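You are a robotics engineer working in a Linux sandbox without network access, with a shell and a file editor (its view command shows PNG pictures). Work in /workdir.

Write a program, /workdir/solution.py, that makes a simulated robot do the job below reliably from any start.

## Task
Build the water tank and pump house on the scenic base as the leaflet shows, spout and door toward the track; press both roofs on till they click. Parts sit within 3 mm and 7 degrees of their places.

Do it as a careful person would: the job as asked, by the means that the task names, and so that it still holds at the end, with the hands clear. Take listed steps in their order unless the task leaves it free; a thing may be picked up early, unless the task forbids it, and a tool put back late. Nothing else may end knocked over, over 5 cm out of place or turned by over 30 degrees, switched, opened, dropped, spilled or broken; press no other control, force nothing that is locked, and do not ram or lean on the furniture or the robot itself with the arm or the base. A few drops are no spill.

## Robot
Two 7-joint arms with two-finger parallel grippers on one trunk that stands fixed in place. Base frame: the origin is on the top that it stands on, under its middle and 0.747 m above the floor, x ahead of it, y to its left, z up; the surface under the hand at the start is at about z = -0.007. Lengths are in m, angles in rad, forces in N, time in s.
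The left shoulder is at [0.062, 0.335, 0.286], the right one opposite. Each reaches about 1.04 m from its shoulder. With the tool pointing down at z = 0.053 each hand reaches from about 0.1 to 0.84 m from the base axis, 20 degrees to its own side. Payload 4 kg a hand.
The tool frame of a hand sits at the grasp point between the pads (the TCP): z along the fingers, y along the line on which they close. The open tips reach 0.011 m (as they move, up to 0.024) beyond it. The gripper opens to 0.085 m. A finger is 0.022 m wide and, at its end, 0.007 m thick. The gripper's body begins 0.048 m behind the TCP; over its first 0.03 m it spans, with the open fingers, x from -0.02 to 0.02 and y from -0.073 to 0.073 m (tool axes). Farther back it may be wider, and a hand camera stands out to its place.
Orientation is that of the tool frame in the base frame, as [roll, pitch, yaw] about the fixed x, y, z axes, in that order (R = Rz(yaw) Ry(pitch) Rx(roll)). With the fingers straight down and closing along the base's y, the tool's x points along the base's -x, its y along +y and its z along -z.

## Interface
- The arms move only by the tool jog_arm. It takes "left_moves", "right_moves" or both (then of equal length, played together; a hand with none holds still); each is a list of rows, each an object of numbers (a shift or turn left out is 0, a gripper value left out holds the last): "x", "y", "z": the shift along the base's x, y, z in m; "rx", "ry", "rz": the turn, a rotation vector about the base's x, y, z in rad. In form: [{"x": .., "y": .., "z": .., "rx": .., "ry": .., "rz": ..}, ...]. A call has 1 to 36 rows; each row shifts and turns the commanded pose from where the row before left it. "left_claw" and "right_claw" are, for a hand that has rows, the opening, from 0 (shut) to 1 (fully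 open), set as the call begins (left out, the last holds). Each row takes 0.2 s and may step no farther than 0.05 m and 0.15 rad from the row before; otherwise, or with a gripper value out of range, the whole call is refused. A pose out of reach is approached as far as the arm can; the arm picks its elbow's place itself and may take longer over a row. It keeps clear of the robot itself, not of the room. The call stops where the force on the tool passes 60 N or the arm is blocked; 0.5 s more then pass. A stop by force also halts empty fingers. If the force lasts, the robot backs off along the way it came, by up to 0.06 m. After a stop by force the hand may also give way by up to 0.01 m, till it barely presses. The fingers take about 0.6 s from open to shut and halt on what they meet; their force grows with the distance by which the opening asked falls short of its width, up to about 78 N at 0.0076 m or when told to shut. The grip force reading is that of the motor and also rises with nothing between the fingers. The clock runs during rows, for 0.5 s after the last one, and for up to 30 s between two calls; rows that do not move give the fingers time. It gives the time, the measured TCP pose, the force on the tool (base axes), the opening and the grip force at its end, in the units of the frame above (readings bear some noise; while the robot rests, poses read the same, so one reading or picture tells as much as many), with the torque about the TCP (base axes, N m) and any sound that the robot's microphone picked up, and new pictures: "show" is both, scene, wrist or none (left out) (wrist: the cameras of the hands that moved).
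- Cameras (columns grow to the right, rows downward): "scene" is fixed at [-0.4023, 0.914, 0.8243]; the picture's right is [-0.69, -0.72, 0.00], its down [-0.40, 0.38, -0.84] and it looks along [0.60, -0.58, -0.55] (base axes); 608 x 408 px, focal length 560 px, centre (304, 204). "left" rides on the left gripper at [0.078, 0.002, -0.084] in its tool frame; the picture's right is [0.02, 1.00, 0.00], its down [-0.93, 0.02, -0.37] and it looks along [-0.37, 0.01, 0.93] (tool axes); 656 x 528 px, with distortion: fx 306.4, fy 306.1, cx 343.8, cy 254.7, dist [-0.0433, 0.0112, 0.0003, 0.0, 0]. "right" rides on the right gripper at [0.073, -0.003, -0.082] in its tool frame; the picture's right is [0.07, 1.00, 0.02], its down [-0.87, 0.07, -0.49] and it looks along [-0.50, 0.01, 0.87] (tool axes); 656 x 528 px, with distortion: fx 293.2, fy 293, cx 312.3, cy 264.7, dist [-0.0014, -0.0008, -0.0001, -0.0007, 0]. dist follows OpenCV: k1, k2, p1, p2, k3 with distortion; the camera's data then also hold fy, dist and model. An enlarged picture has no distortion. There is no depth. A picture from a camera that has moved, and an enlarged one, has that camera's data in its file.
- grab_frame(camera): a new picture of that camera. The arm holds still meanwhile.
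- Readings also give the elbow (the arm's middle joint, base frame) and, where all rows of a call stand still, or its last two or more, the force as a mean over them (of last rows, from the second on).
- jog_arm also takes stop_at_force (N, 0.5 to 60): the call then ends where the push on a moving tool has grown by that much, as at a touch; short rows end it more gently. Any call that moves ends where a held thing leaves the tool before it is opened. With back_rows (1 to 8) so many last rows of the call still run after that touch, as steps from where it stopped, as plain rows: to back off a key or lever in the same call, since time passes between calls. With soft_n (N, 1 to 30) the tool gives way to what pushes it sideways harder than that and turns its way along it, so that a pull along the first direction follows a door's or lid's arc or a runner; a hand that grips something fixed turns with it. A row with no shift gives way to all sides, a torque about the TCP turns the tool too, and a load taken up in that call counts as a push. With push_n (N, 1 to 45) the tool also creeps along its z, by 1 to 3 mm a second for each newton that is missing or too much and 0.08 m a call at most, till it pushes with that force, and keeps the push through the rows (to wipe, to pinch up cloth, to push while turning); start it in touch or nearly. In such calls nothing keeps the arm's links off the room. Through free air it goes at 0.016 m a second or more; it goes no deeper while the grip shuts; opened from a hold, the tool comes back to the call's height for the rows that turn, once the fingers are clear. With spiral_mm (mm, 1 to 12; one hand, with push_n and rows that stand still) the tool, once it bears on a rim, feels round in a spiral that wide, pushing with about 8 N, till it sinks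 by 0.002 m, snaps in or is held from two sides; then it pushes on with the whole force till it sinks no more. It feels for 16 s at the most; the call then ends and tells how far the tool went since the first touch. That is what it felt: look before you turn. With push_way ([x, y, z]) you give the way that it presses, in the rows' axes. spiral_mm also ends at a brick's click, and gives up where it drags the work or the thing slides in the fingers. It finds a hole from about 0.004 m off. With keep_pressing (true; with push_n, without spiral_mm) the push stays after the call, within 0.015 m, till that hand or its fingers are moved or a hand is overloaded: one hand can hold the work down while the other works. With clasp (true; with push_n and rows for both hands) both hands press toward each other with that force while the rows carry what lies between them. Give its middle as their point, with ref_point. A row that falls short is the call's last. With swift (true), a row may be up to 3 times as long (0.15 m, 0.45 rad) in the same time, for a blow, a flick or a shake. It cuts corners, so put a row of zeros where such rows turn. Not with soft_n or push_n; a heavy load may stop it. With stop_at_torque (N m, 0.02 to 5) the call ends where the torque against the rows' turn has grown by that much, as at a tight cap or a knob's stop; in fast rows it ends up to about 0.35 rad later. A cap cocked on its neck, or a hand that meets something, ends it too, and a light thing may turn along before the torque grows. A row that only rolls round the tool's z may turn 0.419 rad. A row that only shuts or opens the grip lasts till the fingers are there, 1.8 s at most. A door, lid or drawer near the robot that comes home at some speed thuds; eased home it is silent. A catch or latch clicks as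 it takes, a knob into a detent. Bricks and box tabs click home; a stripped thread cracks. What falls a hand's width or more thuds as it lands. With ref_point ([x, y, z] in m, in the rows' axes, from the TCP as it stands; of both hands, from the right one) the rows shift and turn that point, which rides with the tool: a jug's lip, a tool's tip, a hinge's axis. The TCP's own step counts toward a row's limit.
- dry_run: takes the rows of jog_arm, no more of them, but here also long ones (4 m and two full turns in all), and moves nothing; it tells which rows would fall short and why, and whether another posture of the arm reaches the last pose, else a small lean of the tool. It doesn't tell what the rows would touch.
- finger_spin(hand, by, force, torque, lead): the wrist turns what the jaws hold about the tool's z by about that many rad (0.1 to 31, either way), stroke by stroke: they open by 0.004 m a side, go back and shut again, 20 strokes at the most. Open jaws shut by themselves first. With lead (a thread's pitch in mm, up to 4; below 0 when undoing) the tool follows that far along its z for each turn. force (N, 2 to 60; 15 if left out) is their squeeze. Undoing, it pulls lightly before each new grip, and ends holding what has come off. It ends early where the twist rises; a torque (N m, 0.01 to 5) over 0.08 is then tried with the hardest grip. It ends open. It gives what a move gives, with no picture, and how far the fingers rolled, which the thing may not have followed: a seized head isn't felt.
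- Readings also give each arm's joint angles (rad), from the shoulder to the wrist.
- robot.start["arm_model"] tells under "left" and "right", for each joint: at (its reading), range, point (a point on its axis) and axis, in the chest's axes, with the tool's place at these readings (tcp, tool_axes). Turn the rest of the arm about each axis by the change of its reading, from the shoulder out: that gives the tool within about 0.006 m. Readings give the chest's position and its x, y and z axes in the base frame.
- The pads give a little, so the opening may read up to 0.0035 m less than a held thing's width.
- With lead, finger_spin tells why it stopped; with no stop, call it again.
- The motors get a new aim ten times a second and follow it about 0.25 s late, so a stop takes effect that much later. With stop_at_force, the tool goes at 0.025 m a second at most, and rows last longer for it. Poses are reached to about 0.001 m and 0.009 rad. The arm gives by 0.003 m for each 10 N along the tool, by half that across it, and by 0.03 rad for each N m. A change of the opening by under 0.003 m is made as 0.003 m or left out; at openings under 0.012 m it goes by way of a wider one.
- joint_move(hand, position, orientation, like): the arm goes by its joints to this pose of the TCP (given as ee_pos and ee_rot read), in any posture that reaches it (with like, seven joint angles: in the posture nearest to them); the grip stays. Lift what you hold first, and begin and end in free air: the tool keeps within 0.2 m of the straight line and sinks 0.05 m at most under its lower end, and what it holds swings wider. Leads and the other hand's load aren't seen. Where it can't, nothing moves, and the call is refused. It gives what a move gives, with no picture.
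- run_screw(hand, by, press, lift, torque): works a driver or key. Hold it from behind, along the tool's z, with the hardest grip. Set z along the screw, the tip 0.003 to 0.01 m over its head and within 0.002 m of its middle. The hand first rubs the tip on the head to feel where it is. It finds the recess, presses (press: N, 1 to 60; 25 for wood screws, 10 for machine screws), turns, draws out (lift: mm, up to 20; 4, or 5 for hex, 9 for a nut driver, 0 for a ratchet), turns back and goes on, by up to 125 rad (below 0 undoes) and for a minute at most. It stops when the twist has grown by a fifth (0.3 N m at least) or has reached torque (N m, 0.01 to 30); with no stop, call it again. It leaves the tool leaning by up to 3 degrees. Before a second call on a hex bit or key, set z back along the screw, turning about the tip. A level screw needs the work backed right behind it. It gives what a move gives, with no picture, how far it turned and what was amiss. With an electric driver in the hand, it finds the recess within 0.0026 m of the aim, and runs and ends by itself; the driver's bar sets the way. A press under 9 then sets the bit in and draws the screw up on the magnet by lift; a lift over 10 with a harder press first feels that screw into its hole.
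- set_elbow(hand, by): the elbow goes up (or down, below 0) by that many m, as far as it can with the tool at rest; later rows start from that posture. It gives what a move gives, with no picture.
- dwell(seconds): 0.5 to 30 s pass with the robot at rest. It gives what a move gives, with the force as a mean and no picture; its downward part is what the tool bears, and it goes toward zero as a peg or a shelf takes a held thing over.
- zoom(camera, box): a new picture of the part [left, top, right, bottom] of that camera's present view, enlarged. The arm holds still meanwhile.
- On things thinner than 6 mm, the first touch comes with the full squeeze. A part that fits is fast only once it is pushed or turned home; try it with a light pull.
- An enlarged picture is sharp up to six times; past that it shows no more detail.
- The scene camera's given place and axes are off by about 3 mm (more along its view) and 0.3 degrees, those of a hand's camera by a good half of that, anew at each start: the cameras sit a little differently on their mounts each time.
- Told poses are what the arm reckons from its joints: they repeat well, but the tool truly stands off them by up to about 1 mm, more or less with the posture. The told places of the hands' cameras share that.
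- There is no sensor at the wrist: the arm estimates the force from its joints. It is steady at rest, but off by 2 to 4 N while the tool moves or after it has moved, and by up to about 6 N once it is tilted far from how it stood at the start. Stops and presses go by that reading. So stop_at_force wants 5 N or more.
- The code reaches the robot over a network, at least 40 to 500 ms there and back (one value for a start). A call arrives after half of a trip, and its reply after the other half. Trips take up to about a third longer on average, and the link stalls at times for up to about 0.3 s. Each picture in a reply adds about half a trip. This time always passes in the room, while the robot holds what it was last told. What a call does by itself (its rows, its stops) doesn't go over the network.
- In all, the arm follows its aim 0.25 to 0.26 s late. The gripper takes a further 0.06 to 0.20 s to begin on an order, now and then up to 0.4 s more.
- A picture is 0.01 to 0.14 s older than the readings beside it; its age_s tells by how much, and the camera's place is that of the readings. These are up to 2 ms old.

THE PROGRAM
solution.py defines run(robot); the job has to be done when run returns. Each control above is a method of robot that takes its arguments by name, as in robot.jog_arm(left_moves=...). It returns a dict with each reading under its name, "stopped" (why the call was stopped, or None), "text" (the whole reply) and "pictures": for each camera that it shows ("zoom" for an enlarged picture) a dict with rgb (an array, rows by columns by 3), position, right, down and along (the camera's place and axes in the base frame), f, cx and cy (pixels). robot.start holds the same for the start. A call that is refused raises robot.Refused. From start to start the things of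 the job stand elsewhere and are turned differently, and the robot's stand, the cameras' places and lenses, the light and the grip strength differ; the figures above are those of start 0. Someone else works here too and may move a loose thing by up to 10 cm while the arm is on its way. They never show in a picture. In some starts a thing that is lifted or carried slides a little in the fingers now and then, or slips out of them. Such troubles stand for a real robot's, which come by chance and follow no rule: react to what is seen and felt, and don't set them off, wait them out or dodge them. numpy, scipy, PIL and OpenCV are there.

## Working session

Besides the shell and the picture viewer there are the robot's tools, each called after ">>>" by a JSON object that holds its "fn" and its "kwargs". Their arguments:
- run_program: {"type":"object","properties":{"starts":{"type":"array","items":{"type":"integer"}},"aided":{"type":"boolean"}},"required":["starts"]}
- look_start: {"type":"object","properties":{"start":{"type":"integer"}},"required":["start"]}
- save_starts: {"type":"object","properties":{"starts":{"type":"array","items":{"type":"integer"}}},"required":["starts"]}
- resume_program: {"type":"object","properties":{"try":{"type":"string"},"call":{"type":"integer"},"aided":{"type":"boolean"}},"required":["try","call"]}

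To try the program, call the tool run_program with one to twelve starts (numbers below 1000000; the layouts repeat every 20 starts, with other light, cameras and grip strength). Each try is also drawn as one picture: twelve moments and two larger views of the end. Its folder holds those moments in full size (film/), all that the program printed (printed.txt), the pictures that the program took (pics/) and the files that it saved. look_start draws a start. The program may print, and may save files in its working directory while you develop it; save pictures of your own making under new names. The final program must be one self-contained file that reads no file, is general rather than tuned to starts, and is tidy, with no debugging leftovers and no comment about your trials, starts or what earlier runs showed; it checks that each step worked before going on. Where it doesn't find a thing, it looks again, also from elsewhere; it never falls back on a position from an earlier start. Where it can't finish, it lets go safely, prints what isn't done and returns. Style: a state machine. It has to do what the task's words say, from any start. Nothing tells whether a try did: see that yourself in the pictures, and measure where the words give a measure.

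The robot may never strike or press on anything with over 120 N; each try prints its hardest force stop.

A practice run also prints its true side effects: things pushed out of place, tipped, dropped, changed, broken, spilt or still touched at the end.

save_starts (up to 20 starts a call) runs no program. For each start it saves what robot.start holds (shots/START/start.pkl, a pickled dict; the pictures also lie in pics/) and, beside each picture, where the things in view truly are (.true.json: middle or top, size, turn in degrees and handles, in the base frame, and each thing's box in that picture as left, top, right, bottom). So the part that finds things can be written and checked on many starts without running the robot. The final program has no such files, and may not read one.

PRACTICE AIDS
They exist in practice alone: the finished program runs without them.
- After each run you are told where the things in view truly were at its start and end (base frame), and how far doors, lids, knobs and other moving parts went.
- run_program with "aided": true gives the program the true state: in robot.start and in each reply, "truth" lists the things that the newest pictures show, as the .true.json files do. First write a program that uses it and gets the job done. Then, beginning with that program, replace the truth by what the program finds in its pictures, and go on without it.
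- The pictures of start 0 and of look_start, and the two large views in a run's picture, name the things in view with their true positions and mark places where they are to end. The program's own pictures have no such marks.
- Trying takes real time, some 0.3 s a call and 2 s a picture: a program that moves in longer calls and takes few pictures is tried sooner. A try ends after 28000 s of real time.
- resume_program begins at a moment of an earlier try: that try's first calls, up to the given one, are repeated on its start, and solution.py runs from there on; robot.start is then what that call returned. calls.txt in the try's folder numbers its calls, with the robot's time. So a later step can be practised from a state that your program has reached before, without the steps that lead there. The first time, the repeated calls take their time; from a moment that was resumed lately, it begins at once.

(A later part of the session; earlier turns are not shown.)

```bash
cd /workdir; ls dev dev/src; wc -l dev/src/*
```

```text
dev:
build.py
cal_base.py
cal_parts.py
common.py
dv.py
ed.py
mock.py
mock0.py
mont.py
ortho.py
params.py
plantest.py
rv.py
scales.json
sol.py
src
t1.py
t2.py
t3.py
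t4.py
t5.py
t6.py
t7.py
t8.py
t9.py
texts.txt
x1.py
xlib.py

dev/src:
a_geometry.py
b_kit.py
c_vision.py
d_search.py
e_arm.py
f_scene.py
g_plan.py
h_build.py
z_debug.py
   255 dev/src/a_geometry.py
   232 dev/src/b_kit.py
   195 dev/src/c_vision.py
   226 dev/src/d_search.py
   195 dev/src/e_arm.py
   237 dev/src/f_scene.py
   245 dev/src/g_plan.py
   443 dev/src/h_build.py
    82 dev/src/z_debug.py
  2110 total
```

```bash
cd /workdir; cat dev/src/g_plan.py
```

```text
from src.f_scene import *  # DEV


# ---------------------------------------------------------------------------------------------
# Planning grips, viewpoints and ways.  Costs count like millimetres of clearance given up.
# ---------------------------------------------------------------------------------------------

ROOMY, TIGHTEST, GIVE = 4 * MM, 0.3 * MM, 2 * MM
TAKING_GAPS = ((6 * MM, 0.0), (4 * MM, 0.3), (2.5 * MM, 0.6))
LEAVING_GAPS = ((2.5 * MM, 0.0),)
HANDOVER_COST, ASIDE_COST, MISS_COST, WORST_COST = 3.0, 6.0, 4.0, 40.0


@dataclass
class Grip:
    """The tool's pose in a part's frame, with the fingers shut to `width` and opened to `opening`."""
    tool: np.ndarray
    width: float
    cost: float
    opening: float = FULL_OPENING


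@dataclass
class Plan:
    """An arm takes a part: to seat it, to hold it in a `meeting` pose for the other arm, or to put it `aside`."""
    arm: Arm
    grip: Grip
    cost: float
    meeting: np.ndarray = None
    aside: bool = False


@functools.cache
def grips_on(kind, scale):
    grips = []
    depths, offsets = ((7, 0), (4.8, 1), (3.2, 2.5)), ((0, 0), (5, 1), (-5, 1))
    for pinch, side, angle in itertools.product(kind.pinches, (1, -1), np.radians(range(0, 360, 15))):
        across, width = side * pinch.axis, pinch.width * MM * scale
        ahead = carry(spin(across, angle), X if across[2] else -Z)
        middle = pose_of(np.multiply(pinch.point, MM * scale), np.c_[np.cross(across, ahead), across, ahead])
        grips += [Grip(middle @ pose_of((offset * MM, 0, depth * MM - fingertip(width))), width,
                       pinch.cost + shallow + aside)
                  for depth, shallow in depths for offset, aside in offsets]
    return grips


def lean_cost(upward):
    """The cost of a hand's lean, from the upward part of the tool's z."""
    lean = np.arccos(np.clip(-upward, -1, 1))
    return 2 * lean + 2 * lean ** 2


class Station:
    """A part at a place where an arm is to take it or to leave it."""

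    def __init__(self, arm, kind, body, obstacles, gaps, in_air=False):
        self.arm, self.kind, self.body, self.obstacles, self.gaps = arm, kind, body, obstacles, gaps
        self.in_air = in_air
        self.itself = Obstacles([body], -1.0)
        self.grips = grips_on(kind, body.scale)
        self.turns = np.array(kind.symmetries)
        upward = np.array([grip.tool[:3, 2] for grip in self.grips]) @ (body.pose @ self.turns)[:, 2, :3].T
        self.least_costs = self.lean_cost(upward.min(1))

    def lean_cost(self, upward):
        return 0.1 * lean_cost(upward) if self.in_air else np.where(upward < -0.45, lean_cost(upward), np.inf)

    def adapt(self, grip):
        """The cheapest of a grip's symmetric twins, with an opening and its cost here; None if none will do."""
        best = None
        for cost, k in sorted((self.effort(grip, turn), k) for k, turn in enumerate(self.turns)):
            for gap, narrow in self.gaps:
                if cost + narrow < (best.cost if best else np.inf):
                    twin = Grip(self.turns[k] @ grip.tool, grip.width, cost + narrow, grip.width + 2 * gap)
                    twin.cost += self.crowding(twin)
                    if twin.cost < (best.cost if best else np.inf):
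                        best = twin
        return best

    def effort(self, grip, turn):
        tool = self.body.pose @ turn @ grip.tool
        cost = float(self.lean_cost(tool[2, 2]))
        for pose in (shifted(tool, 0.05 * Z), backed(tool), tool):
            if cost == np.inf or (joints := self.arm.posture(pose)) is None:
                return np.inf
        misses = sum(norm(tool[:3, 3] - missed[:3, 3]) < 12 * MM and norm(turn_between(tool, missed)) < 0.4
                     for missed in self.arm.misses)
        across = max(0, -0.2 - self.arm.side * tool[1, 3])
        return cost + MISS_COST * misses + 60 * across + 0.04 * joints[6] ** 2 + 5 * max(0, abs(joints[6]) - 2.5)

    def crowding(self, grip):
        """The cost of passing close to things.  As the arm gives, the tips may just touch what is under them."""
        tool = self.body.pose @ grip.tool
        backs = [-tool[:3, 2] * back for back in (GIVE, 15 * MM, 35 * MM)]
        ups = [] if self.in_air or tool[2, 2] < -0.99 else [Z * up * MM for up in (10, 25)]
        shut_gap, gap = self.obstacles.clearance(hand_at(shifted(tool, backs[0]), grip.width), ROOMY), ROOMY
        for by in backs + ups:
            if min(shut_gap, gap) >= TIGHTEST:
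                gap = self.obstacles.clearance(hand_at(shifted(tool, by), grip.opening), gap)
        if min(shut_gap, gap) < TIGHTEST or self.itself.clearance(hand_at(tool, grip.opening), ROOMY) < 1.2 * MM:
            return np.inf
        hidden = self.obstacles.hidden_share((tool @ self.arm.mount)[:3, 3], self.body.spread(12))
        return 0.4 * ((ROOMY - gap) / MM) ** 2 + 0.2 * ((ROOMY - shut_gap) / MM) ** 2 + 0.5 * hidden

    def choices(self, count, ceiling):
        """The cheapest few grips that will do."""
        bounds = self.least_costs + [grip.cost for grip in self.grips]
        adapted = (replace(twin, cost=twin.cost + self.grips[k].cost) for k in np.argsort(bounds)
                   if bounds[k] < ceiling and (twin := self.adapt(self.grips[k])))
        return list(itertools.islice((grip for grip in adapted if grip.cost < ceiling), count))


def plan_direct(source, seat, ceiling=WORST_COST):
    """The cheapest grip with which one arm both takes and seats a part."""
    best, bounds = None, source.least_costs + seat.least_costs + [grip.cost for grip in source.grips]
    for k in np.argsort(bounds):
        if bounds[k] >= ceiling:
            break
        grip = source.grips[k]
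        if (leaving := seat.adapt(grip)) and (taking := source.adapt(grip)):
            cost = grip.cost + taking.cost + leaving.cost
            if cost < ceiling:
                best, ceiling = Plan(source.arm, taking, cost), cost - 0.3
    return best


def plan_handover(source, seat, ceiling):
    """A grip for one arm, and a pose in which it leaves room for a grip with which the other seats the part."""
    givers = source.choices(40, ceiling - HANDOVER_COST)
    takers = [replace(grip, tool=turn @ grip.tool) for grip in seat.choices(40 * bool(givers), ceiling)
              for turn in seat.turns[::max(1, len(seat.turns) // 4)]]
    pairs = []
    for giver in givers:
        hand = Obstacles([hand_at(giver.tool, giver.opening, fine=True)], -1.0)
        for taker in takers:
            if (cost := HANDOVER_COST + giver.cost + taker.cost) < ceiling:
                gap = hand.clearance(hand_at(taker.tool, taker.width + 8 * MM), 2 * ROOMY)
                pairs += [(cost + 0.5 * (2 * ROOMY - gap) / MM, giver, taker)] * bool(gap > 2 * MM)
    for cost, giver, taker in sorted((pair for pair in pairs if pair[0] < ceiling), key=lambda pair: pair[0])[:40]:
        meeting = meeting_pose(source.body, ((source.arm, giver), (seat.arm, taker)), source.obstacles)
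        if meeting is not None:
            return Plan(source.arm, giver, cost, meeting)
    return None


def plan_aside(source, _, ceiling):
    """A grip with which a part can at least be put where it is easier to take."""
    plans = [Plan(source.arm, grip, grip.cost + ASIDE_COST, aside=True)
             for grip in source.choices(20, ceiling - ASIDE_COST)]
    return min(plans, key=lambda plan: plan.cost, default=None)


def best_plan(arms, kind, body, seat, obstacles, may_put_aside):
    """The cheapest way to begin with a part; the first arm is the nearer one."""
    near, far = [Station(arm, kind, body, obstacles, TAKING_GAPS) for arm in arms]
    near_seat, far_seat = [Station(arm, kind, seat, obstacles, LEAVING_GAPS) for arm in arms]
    ways = [(plan_direct, near, near_seat), (plan_direct, far, far_seat),
            (plan_handover, near, far_seat), (plan_handover, far, near_seat),
            (plan_aside, near, None), (plan_aside, far, None)]
    best = None
    for planner, source, goal in ways:
        if planner is not plan_aside or not best or may_put_aside and body.pose[2, 2] > 0.9:
            best = planner(source, goal, best.cost - 1 if best else WORST_COST) or best
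    return best


def meeting_pose(body, holds, obstacles):
    """A pose of a part in the air in which two arms, each from its own side, can hold it with ease."""
    def ease(pose):
        tools = [(arm, pose @ grip.tool) for arm, grip in holds]
        return sum(-arm.side * tool[1, 2] - 0.5 * tool[2, 2] for arm, tool in tools)

    poses = [pose_of(MEETING_PLACE - turn @ body.shape.middle, turn)
             for turn in Rotation.random(600, random_state=RANDOM).as_matrix()]
    for pose in sorted(poses, key=ease, reverse=True)[:100]:
        hands = [(arm, backed(pose @ grip.tool, back)) for arm, grip in holds for back in (0, 2 * STANDOFF)]
        if (all(arm.posture(tool, spare=0.15) is not None for arm, tool in hands)
                and all(obstacles.clearance(hand_at(tool, FULL_OPENING), 0.02) >= 0.02 for _, tool in hands)):
            return pose
    return None


def viewpoints(arm, points, distance, elevations, obstacles, eyes, sweep):
    """Tool poses for looking at some points, the best first: a free sight from elsewhere than other eyes.

    The arm looks from its own side, or from up to `sweep` rad round from there.
    """
    target, rated = points.mean(0), []
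    bearings = np.arange(RANDOM.uniform(0, 0.25) - sweep, sweep, 0.25) + arm.side * np.pi / 2
    for bearing, elevation in grid(bearings, elevations):
        for farther, aside in itertools.product((0, 0.05, 0.1), (0.25, -0.15)):
            pose = arm.viewpoint(target, bearing, elevation, distance + farther, aside)
            joints = arm.posture(pose)
            if joints is not None and obstacles.clearance(hand_at(pose, FULL_OPENING), 0.035) >= 0.035:
                eye = (pose @ arm.mount)[:3, 3]
                apart = min([abs(np.sin(bearing - np.arctan2(*(other - target)[1::-1]))) for other in eyes], default=0)
                across = max(0, 0.15 - arm.side * carry(pose, -HAND * Z)[1])
                effort = 0.05 * norm(joints - arm.joints) + 2 * across + 2 * farther - 0.3 * aside
                rated.append((effort + 2 * obstacles.hidden_share(eye, points) - 2 * apart, pose))
                break
    return [pose for _, pose in sorted(rated, key=lambda entry: entry[0])]


def free_spot(arm, body, grip, obstacles):
    """A tool pose that rests a held body on the open table, within easy reach; or None."""
    around, handy = Obstacles(obstacles.bodies, -1.0), np.array([0.4, 0.25 * arm.side])
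    height = obstacles.table + body.pose[2, 3] - body.corners[:, 2].min()
    places = sorted(handy + RANDOM.uniform(-0.25, 0.25, (400, 2)), key=lambda place: norm(place - handy))
    for room, place, turn in itertools.product((45 * MM, 20 * MM), places, (0, 1, -1)):
        there = body.at(shifted(spin(Z, turn) @ pose_of(turn=body.pose[:3, :3]), (*place, height)))
        tool = there.pose @ grip.tool
        if (norm(place - arm.shoulder[:2]) > 0.29
                and all(arm.posture(shifted(tool, rise * Z)) is not None for rise in (0, 2 * STANDOFF))
                and around.clearance(there, room) >= room
                and around.clearance(hand_at(tool, grip.opening), 20 * MM) >= 20 * MM):
            return tool
    return None


def find_way(arm, goal, obstacles, load=None):
    """Poses to swing through from over the arm's pose to over the goal, no higher than need be; or None."""
    start = arm.pose
    movers = [hand_at(start, arm.opening)] + [load] * bool(load)

    def free(pose, room):
        return all(obstacles.clearance(body.at(pose @ inverse(start) @ body.pose), room) >= room for body in movers)

    def clear(first, last):
        postures = np.linspace(first, last, 3 + int(np.abs(last - first) @ [20, 20, 15, 15, 10, 10, 4]))
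        return all(free(arm.pose_at(joints), 15 * MM) for joints in RANDOM.permutation(postures))

    def raised(pose, level):
        return shifted(pose, Z * max(0, level - pose[2, 3]))

    ceiling = min(next((level for level in np.arange(pose[2, 3], 0.42, 0.015)
                        if not free(raised(pose, level + 0.015), 2 * MM)), 0.42) for pose in (start, goal))
    places = RANDOM.uniform((0.3, 0.15, 0.2), (0.5, 0.45, 0.36), (12, 3)) * [1, arm.side, 1]
    detours = [[shifted(spin(Z, RANDOM.uniform(1.5, 4.8)) @ DOWN, place)] for place in places]
    for detour in [[]] + detours:
        for level in np.arange(min(start[2, 3], goal[2, 3]), ceiling + MM, 0.045 if detour else 0.015):
            way = [raised(start, level), *detour, raised(goal, level)]
            postures = [arm.joints if level <= start[2, 3] else arm.posture(way[0]), *map(arm.posture, way[1:])]
            if all(joints is not None for joints in postures) and all(map(clear, postures, postures[1:])):
                return way
    return None
```

```bash
cd /workdir; cat dev/src/h_build.py
```

```text
from src.g_plan import *  # DEV


# ---------------------------------------------------------------------------------------------
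# The state machine
# ---------------------------------------------------------------------------------------------

SQUEEZE, HOVER = 5 * MM, 4 * MM
TOUCH = 8.0
PRESSES = (15.0, 25.0, 35.0, 48.0)
PATIENCE = 10


class State(Enum):
    PREPARE = auto()
    CHOOSE = auto()
    SURVEY = auto()
    INSPECT = auto()
    PLAN = auto()
    TAKE = auto()
    HAND_OVER = auto()
    CARRY = auto()
    ALIGN = auto()
    INSERT = auto()
    PRESS = auto()
    RELEASE = auto()
    CHECK = auto()
    SET_DOWN = auto()
    RECOVER = auto()
    FINISH = auto()
    END = auto()


class Build:
    """Each state has a method of its name, which does the state's work and returns the next state."""

    def __init__(self, robot):
        self.arms = [Arm(robot, "left"), Arm(robot, "right")]
        self.scene = Scene()
        self.steps = list(STEPS)
        self.worker = self.arms[0]
        self.part = self.chosen = self.grip = self.resting = None
        self.setbacks = 0

    def run(self, state=State.PREPARE):
        while state is not State.END:
            log_state(self, state)  # LOG
            try:
                state = getattr(self, state.name.lower())()
            except Setback as setback:
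                print(f"{state.name.lower()}: {setback}")
                self.setbacks += 1
                state = State.RECOVER

    # Helpers

    @property
    def step(self):
        return self.steps[0]

    @property
    def seat(self):
        return self.scene.seat(self.step)

    @property
    def helper(self):
        return self.other(self.worker)

    def other(self, arm):
        return self.arms[arm is self.arms[0]]

    def arms_by_side(self, place):
        return sorted(self.arms, key=lambda arm: -arm.side * place[1])

    def held(self):
        """The part in the worker's fingers, where it is now."""
        self.part.body = self.part.body.at(self.worker.pose @ inverse(self.grip.tool))
        return self.part.body

    def state_with_part(self):
        if self.chosen.aside:
            return State.SET_DOWN
        return State.HAND_OVER if self.chosen.meeting is not None and self.worker is self.chosen.arm else State.CARRY

    def still_holds(self):
        return abs(self.worker.opening - self.grip.width) < 2.5 * MM

    def height(self):
        return self.held().pose[2, 3] - self.seat.pose[2, 3]

    def over_seat(self, height):
        """The tool pose that holds the part at a height over its seat."""
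        return shifted(self.seat.pose @ self.grip.tool, height * Z)

    def obstacles_for(self, arm, hands=()):
        if self.grip:
            self.held()
        own_load = [self.part] if self.grip and arm is self.worker else []
        return self.scene.obstacles(*own_load, hands=[self.other(arm).hand, *hands])

    def travel(self, arm, goal):
        if norm(goal[:3, 3] - arm.pose[:3, 3]) < 5 * MM and norm(turn_between(arm.pose, goal)) < 0.05:
            return
        load = self.held() if self.grip and arm is self.worker else None
        way = find_way(arm, goal, self.obstacles_for(arm), load)
        if way is None:
            raise Setback("there is no clear way")
        self.glide(arm, way[0])
        for pose in way[1:]:
            arm.swing_to(pose)
        self.glide(arm, goal)

    @staticmethod
    def glide(arm, goal, least=3 * MM):
        """A straight move on which nothing should be touched."""
        if norm(goal[:3, 3] - arm.pose[:3, 3]) > least and not arm.line_to(goal, stop_at_force=1.5 * TOUCH):
            raise Setback(arm.reply["stopped"])

    def park(self, arm):
        self.travel(arm, shifted(spin(Z, -arm.side * np.pi / 2) @ DOWN, (0.38, 0.4 * arm.side, 0.28)))

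    def go_to_see(self, arm, points, distance, elevations, eyes=(), hands=(), sweep=np.pi):
        if arm.opening < FULL_OPENING - 3 * MM:
            arm.open_to(FULL_OPENING)
        for pose in viewpoints(arm, points, distance, elevations, self.obstacles_for(arm, hands), eyes, sweep)[:5]:
            try:
                self.travel(arm, pose)
                return arm.rest()
            except Setback as setback:
                print(f"viewpoint: {setback}")
        raise Setback("there is no free viewpoint")

    def views_of_patch(self, number):
        middle = PATCHES[number]
        arm = self.helper if self.grip else self.arms_by_side(middle)[0]
        self.park(self.other(arm))
        square, views = np.c_[CORNERS, np.zeros(4)] * PATCH_HALF / 2, []
        for _ in range(2):
            self.go_to_see(arm, middle + square + 0.03 * Z, 0.39, (1.05,), [view.eye for view in views])
            views += [arm.look(middle + tile + square, 15 * MM) for tile in square]
        return views

    def find_leaflet(self):
        """The leaflet is only in the way; till it is found, the arms keep out of the back of the table."""
        arm, scene = self.helper if self.grip else self.arms[0], self.scene
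        self.park(self.other(arm))
        ahead = np.array([0.49, 0.0, 0.12])
        self.go_to_see(arm, ahead[None], 0.33, (0.7, 0.85), [ahead + Y])
        sighting = scene.seek_leaflet([arm.look(scene.base.body.corners, 1.0)])
        scene.leaflet.body = sighting.body if sighting.quality > FAINT else None

    def views_from_both(self, points, margin):
        own, side = [arm.look(points, margin) for arm in (self.worker, self.helper)]
        side.screens += own.screens
        return [own, side]

    def views_of_seat(self, body):
        """Pictures from both hands of a body and of what it is to sit on, made to agree on the latter."""
        views = self.views_from_both(np.r_[body.corners, self.scene.seat(step_under(self.step)).corners], 5 * MM)
        if not self.scene.register(self.step, views):
            raise Setback(f"the {self.step.on.name} did not show where expected")
        return views

    def measure_grip(self, views):
        leeway = Leeway((3, 1, 3), (0.02, 0.08, 0.04), axes=self.worker.pose[:3, :3])
        sighting = self.scene.sight(self.part, self.held().placing, leeway, views)
        if sighting.quality < FAINT or not self.still_holds():
            raise Setback(f"the {self.part.kind.name} is not in the fingers as expected")
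        self.part.body = sighting.body
        self.grip.tool = inverse(sighting.body.pose) @ self.worker.pose

    def sits_in_place(self):
        try:
            views = self.views_of_seat(self.seat)
        except Setback:
            return False
        sighting = self.scene.sight(self.part, self.seat.placing, Leeway(1.5, 0.04), views)
        self.part.body = turned_to_mark(self.part.kind.mark, sighting.body, views, loyalty=0.2).body
        shift, turn = self.part.body.middle - self.seat.middle, turn_between(self.seat.pose, self.part.body.pose)
        log_check(self, sighting, shift, turn)  # LOG
        return sighting.quality > FAINT and norm(shift) < 1.8 * MM and norm(turn) < np.radians(4.5)

    def grasp(self, arm, grip, leeway):
        """Comes up to the part, aims by a last look, and shuts the fingers on it."""
        part = self.part
        arm.misses.append(part.body.pose @ grip.tool)
        self.travel(arm, backed(part.body.pose @ grip.tool))
        arm.rest()
        sighting = self.scene.sight(part, part.body.placing, leeway, [arm.look(part.body.corners)])
        if sighting.quality < FAINT:
            raise Setback(f"the {part.kind.name} is no longer where it was")
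        part.body, tool = sighting.body, sighting.body.pose @ grip.tool
        arm.open_to(grip.opening)
        self.glide(arm, backed(tool, 20 * MM))
        arm.line_to(tool, pace=2.5 * MM, stop_at_force=TOUCH)
        if norm(arm.pose[:3, 3] - tool[:3, 3]) < 4 * MM:
            arm.open_to(grip.width - SQUEEZE)
            arm.rest()
        if abs(arm.opening - grip.width) > 2 * MM:
            self.let_go(arm, grip.opening)
            raise Setback(f"the fingers missed the {part.kind.name}")
        arm.misses.pop()

    @staticmethod
    def let_go(arm, opening):
        arm.open_to(opening)
        arm.line_to(backed(arm.pose), pace=8 * MM)

    def lower_and_let_go(self):
        """Lowers the held part till it bears on whatever is under it."""
        while (drop := self.held().corners[:, 2].min() - self.scene.table) > 0:
            goal = shifted(self.worker.pose, -min(drop + 2 * MM, 50 * MM) * Z)
            if not self.worker.line_to(goal, pace=1.5 * MM, stop_at_force=TOUCH):
                break
        self.held()
        opening, self.grip = self.grip.opening, None
        self.let_go(self.worker, opening)

    # States

    def prepare(self):
        for arm in reversed(self.arms):
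            arm.line_to(shifted(arm.pose, Z * (0.36 - arm.pose[2, 3])))
            self.park(arm)
            arm.calibrate()
        return State.SURVEY

    def choose(self):
        """Takes up the next step, with the nearest part of its kind."""
        if not self.steps or self.setbacks >= PATIENCE:
            return State.FINISH
        parts = [part for part in self.scene.parts if part.kind is self.step.kind and not part.seated_by]
        if not self.scene.base.body or not any(part.body for part in parts):
            return State.SURVEY
        if self.grip:
            return self.state_with_part()
        self.part = min((part for part in parts if part.body),
                        key=lambda part: norm(part.body.middle - self.seat.middle))
        return State.INSPECT

    def survey(self):
        """Looks over the table for all the things that have no known place."""
        scene, views = self.scene, functools.cache(self.views_of_patch)
        for thing in [thing for thing in scene.things if not thing.body]:
            if thing is scene.leaflet:
                self.find_leaflet()
            else:
                scene.find(thing, views)
            if not scene.base.body:
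                raise Setback("the base was not found")
        if not any(part.body for part in scene.parts if part.kind is self.step.kind and not part.seated_by):
            raise Setback(f"the {self.step.kind.name} was not found")
        return State.CHOOSE

    def inspect(self):
        """Looks closely at the part and its neighbours from two sides, or more till its mark is certain."""
        part, mark, close = self.part, self.part.kind.mark, []
        self.worker = self.arms_by_side(part.body.middle)[0]
        self.park(self.helper)
        for elevations in ((0.8, 1.0), (1.0, 1.2), (1.2, 1.4), (1.0, 1.2)):
            self.go_to_see(self.worker, part.body.spread(40), 0.24, elevations, [view.eye for view in close])
            close.append(self.worker.look(part.body.corners, 35 * MM))
            if len(close) > 1:
                sighting = self.scene.examine(part, part.body, close)
                if sighting.quality < FAIR:
                    part.lose()
                    raise Setback(f"the {part.kind.name} is not where it seemed to be")
                confirmed, part.body = part.kind.turn_apart(part.body, sighting.body) < 0.3, sighting.body
                if not mark or confirmed and turned_to_mark(mark, part.body, close).quality > mark.needed:
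                    break
        wide = self.worker.look(part.body.corners, 0.15)
        known = len(self.scene.bodies())
        self.scene.refresh([*close, wide], part)
        if len(self.scene.bodies()) < known:
            raise Setback("something has been moved")
        return State.PLAN

    def plan(self):
        part = self.part
        self.chosen = best_plan(self.arms_by_side(part.body.middle), part.kind, part.body, self.seat,
                                self.scene.obstacles(part), may_put_aside=not (self.chosen and self.chosen.aside))
        if not self.chosen:
            raise Setback(f"there is no room to grip the {part.kind.name}")
        log_plan(self)  # LOG
        return State.TAKE

    def take(self):
        self.worker = self.chosen.arm
        self.park(self.helper)
        self.grasp(self.worker, self.chosen.grip, Leeway((2, 2, 0.4), (0.005, 0.005, 0.02)))
        self.grip, self.resting = self.chosen.grip, self.part.body
        self.glide(self.worker, shifted(self.worker.pose, 40 * MM * Z))
        return self.state_with_part()

    def hand_over(self):
        """Passes a part that could not be taken the right way round to the other hand."""
        giver, taker, part = self.worker, self.helper, self.part
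        self.travel(giver, self.chosen.meeting @ self.grip.tool)
        self.go_to_see(taker, self.held().spread(40), 0.24, (0.2, 0.5, 0.8), [giver.eye])
        giver.rest()
        self.measure_grip(self.views_from_both(part.body.corners, 15 * MM))
        source = Station(taker, part.kind, part.body, self.scene.obstacles(part, hands=[giver.hand]),
                         TAKING_GAPS, in_air=True)
        plan = plan_direct(source, Station(taker, part.kind, self.seat, self.scene.obstacles(part), LEAVING_GAPS))
        if not plan:
            raise Setback(f"there is no room for the other hand on the {part.kind.name}")
        self.travel(taker, backed(part.body.pose @ plan.grip.tool, 2 * STANDOFF))
        self.glide(taker, backed(taker.pose, -STANDOFF))
        try:
            self.grasp(taker, plan.grip, Leeway(1, 0.01))
            opening, self.worker, self.grip, self.resting = self.grip.opening, taker, plan.grip, self.seat
            self.let_go(giver, opening)
        finally:
            self.glide(self.helper, backed(self.helper.pose))
        self.park(giver)
        return State.CARRY

    def carry(self):
        """Brings the part high over its seat, and the other hand to where it can watch."""
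        scene, worker = self.scene, self.worker
        grip = Station(worker, self.part.kind, self.seat, scene.obstacles(self.part), LEAVING_GAPS).adapt(self.grip)
        if not grip:
            return State.SET_DOWN
        self.grip, self.resting = grip, self.seat
        self.park(self.helper)
        top = max(thing.body.corners[:, 2].max() for thing in scene.things if thing.seated_by or thing is scene.base)
        self.travel(worker, self.over_seat(top + 20 * MM - self.seat.pose[2, 3]))
        entering = self.seat.at(shifted(self.seat.pose, self.step.depth * MM * Z))
        points = np.r_[entering.spread(40), scene.seat(step_under(self.step)).spread(30) + MM * Z]
        hands = [hand_at(backed(self.over_seat(0), back), grip.opening, fine=True) for back in (0, STANDOFF)]
        self.go_to_see(self.helper, points, 0.29, (0.45, 0.6, 0.8), [(self.over_seat(0) @ worker.mount)[:3, 3]],
                       hands, sweep=1.1)
        worker.rest()
        own, side = worker.look(self.held().corners, 15 * MM), self.helper.look(points, 1.0)
        side.screens += own.screens
        if not scene.follow(scene.base, [side]):
            scene.base.lose()
            raise Setback("the base has been moved")
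        self.measure_grip([own, side])
        return State.ALIGN

    def align(self):
        """Holds the part just over its seat, and corrects its pose by what both cameras show."""
        height = self.step.depth * MM * self.scene.scale + HOVER
        self.glide(self.worker, self.over_seat(max(height, self.height())))
        self.glide(self.worker, self.over_seat(height))
        for _ in range(4):
            self.worker.rest()
            self.measure_grip(self.views_of_seat(self.held()))
            miss = norm(self.part.body.corners - self.seat.corners - height * Z).max()
            note(f"miss {miss / MM:.1f}")  # LOG
            if miss > 12 * MM:
                break
            self.glide(self.worker, self.over_seat(height), least=0.0)
            if miss < 2.5 * MM:
                return State.INSERT
        raise Setback(f"the {self.part.kind.name} would not line up with its seat")

    def insert(self):
        """Lowers the part into its seat, and feels for the way in if it bears on the rim."""
        allowed = (0.7 if self.step.clicks else 0.4) * self.step.depth * MM
        self.worker.heard_click = False
        self.worker.line_to(self.over_seat(-MM), pace=1.3 * MM, stop_at_force=TOUCH)
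        note(f"short {self.height() / MM:.1f}")  # LOG
        if self.height() > allowed:
            self.worker.jog([np.zeros(6)] * 2, push_n=TOUCH, push_way=[0, 0, -1], spiral_mm=2.0)
            note(f"spiral {self.height() / MM:.1f}")  # LOG
        if self.height() > allowed:
            raise Setback(f"the {self.part.kind.name} caught on the way in")
        return State.PRESS if self.step.clicks else State.RELEASE

    def press(self):
        """Presses a roof down, harder each time, till it clicks."""
        for force in PRESSES:
            self.worker.line_to(shifted(self.worker.pose, -25 * MM * Z), pace=0.7 * MM, stop_at_force=force)
            note(f"press {force} {self.height() / MM:.1f}")  # LOG
            if self.worker.heard_click:
                return State.RELEASE
        raise Setback(f"the {self.part.kind.name} did not click")

    def release(self):
        opening, self.grip = self.grip.opening, None
        self.part.body = self.seat
        self.let_go(self.worker, opening)
        return State.CHECK

    def check(self):
        """Looks whether the part sits in its place, and from elsewhere if it does not seem to."""
        self.worker.open_to(max(self.worker.opening, 50 * MM))
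        self.worker.rest()
        if not self.sits_in_place():
            for arm in (self.worker, self.helper):
                self.go_to_see(arm, self.seat.spread(40), 0.26, (0.6, 0.8), [self.other(arm).eye], sweep=1.1)
            if not self.sits_in_place():
                raise Setback(f"the {self.part.kind.name} does not sit in its place")
        self.part.seated_by, self.part.body = self.step, self.seat
        self.steps.pop(0)
        self.setbacks = 0
        return State.CHOOSE

    def set_down(self):
        """Lays the held part on a free spot of the table, to be taken anew."""
        self.park(self.helper)
        tool = free_spot(self.worker, self.resting, self.grip, self.obstacles_for(self.worker))
        if tool is None:
            raise Setback(f"there is no free spot for the {self.part.kind.name}")
        self.travel(self.worker, shifted(tool, 25 * MM * Z))
        self.lower_and_let_go()
        self.setbacks += 1
        return State.CHOOSE

    def recover(self):
        """Lifts the working hand clear, and notes if it has lost its part."""
        self.worker.rest()
        if self.grip and not self.still_holds():
            self.held()
            self.part.lose()
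            self.grip = None
        rise = np.clip(0.2 - self.worker.pose[2, 3], 0, 50 * MM)
        self.worker.line_to(shifted(self.worker.pose, rise * Z), pace=8 * MM)
        if self.grip and self.setbacks in (PATIENCE // 2, PATIENCE):
            return State.SET_DOWN
        if self.setbacks >= PATIENCE:
            return State.FINISH
        return State.CHOOSE if all(thing.body for thing in self.scene.things) else State.SURVEY

    def finish(self):
        if self.grip:
            self.lower_and_let_go()
        for arm in self.arms:
            try:
                self.park(arm)
            except Setback as setback:
                print(f"parking: {setback}")
        if self.steps:
            print("Not done:", ", ".join(step.kind.name for step in self.steps))
        else:
            print("The water tank and the pump house are built.")
        return State.END


def run(robot):
    Build(robot).run()
```

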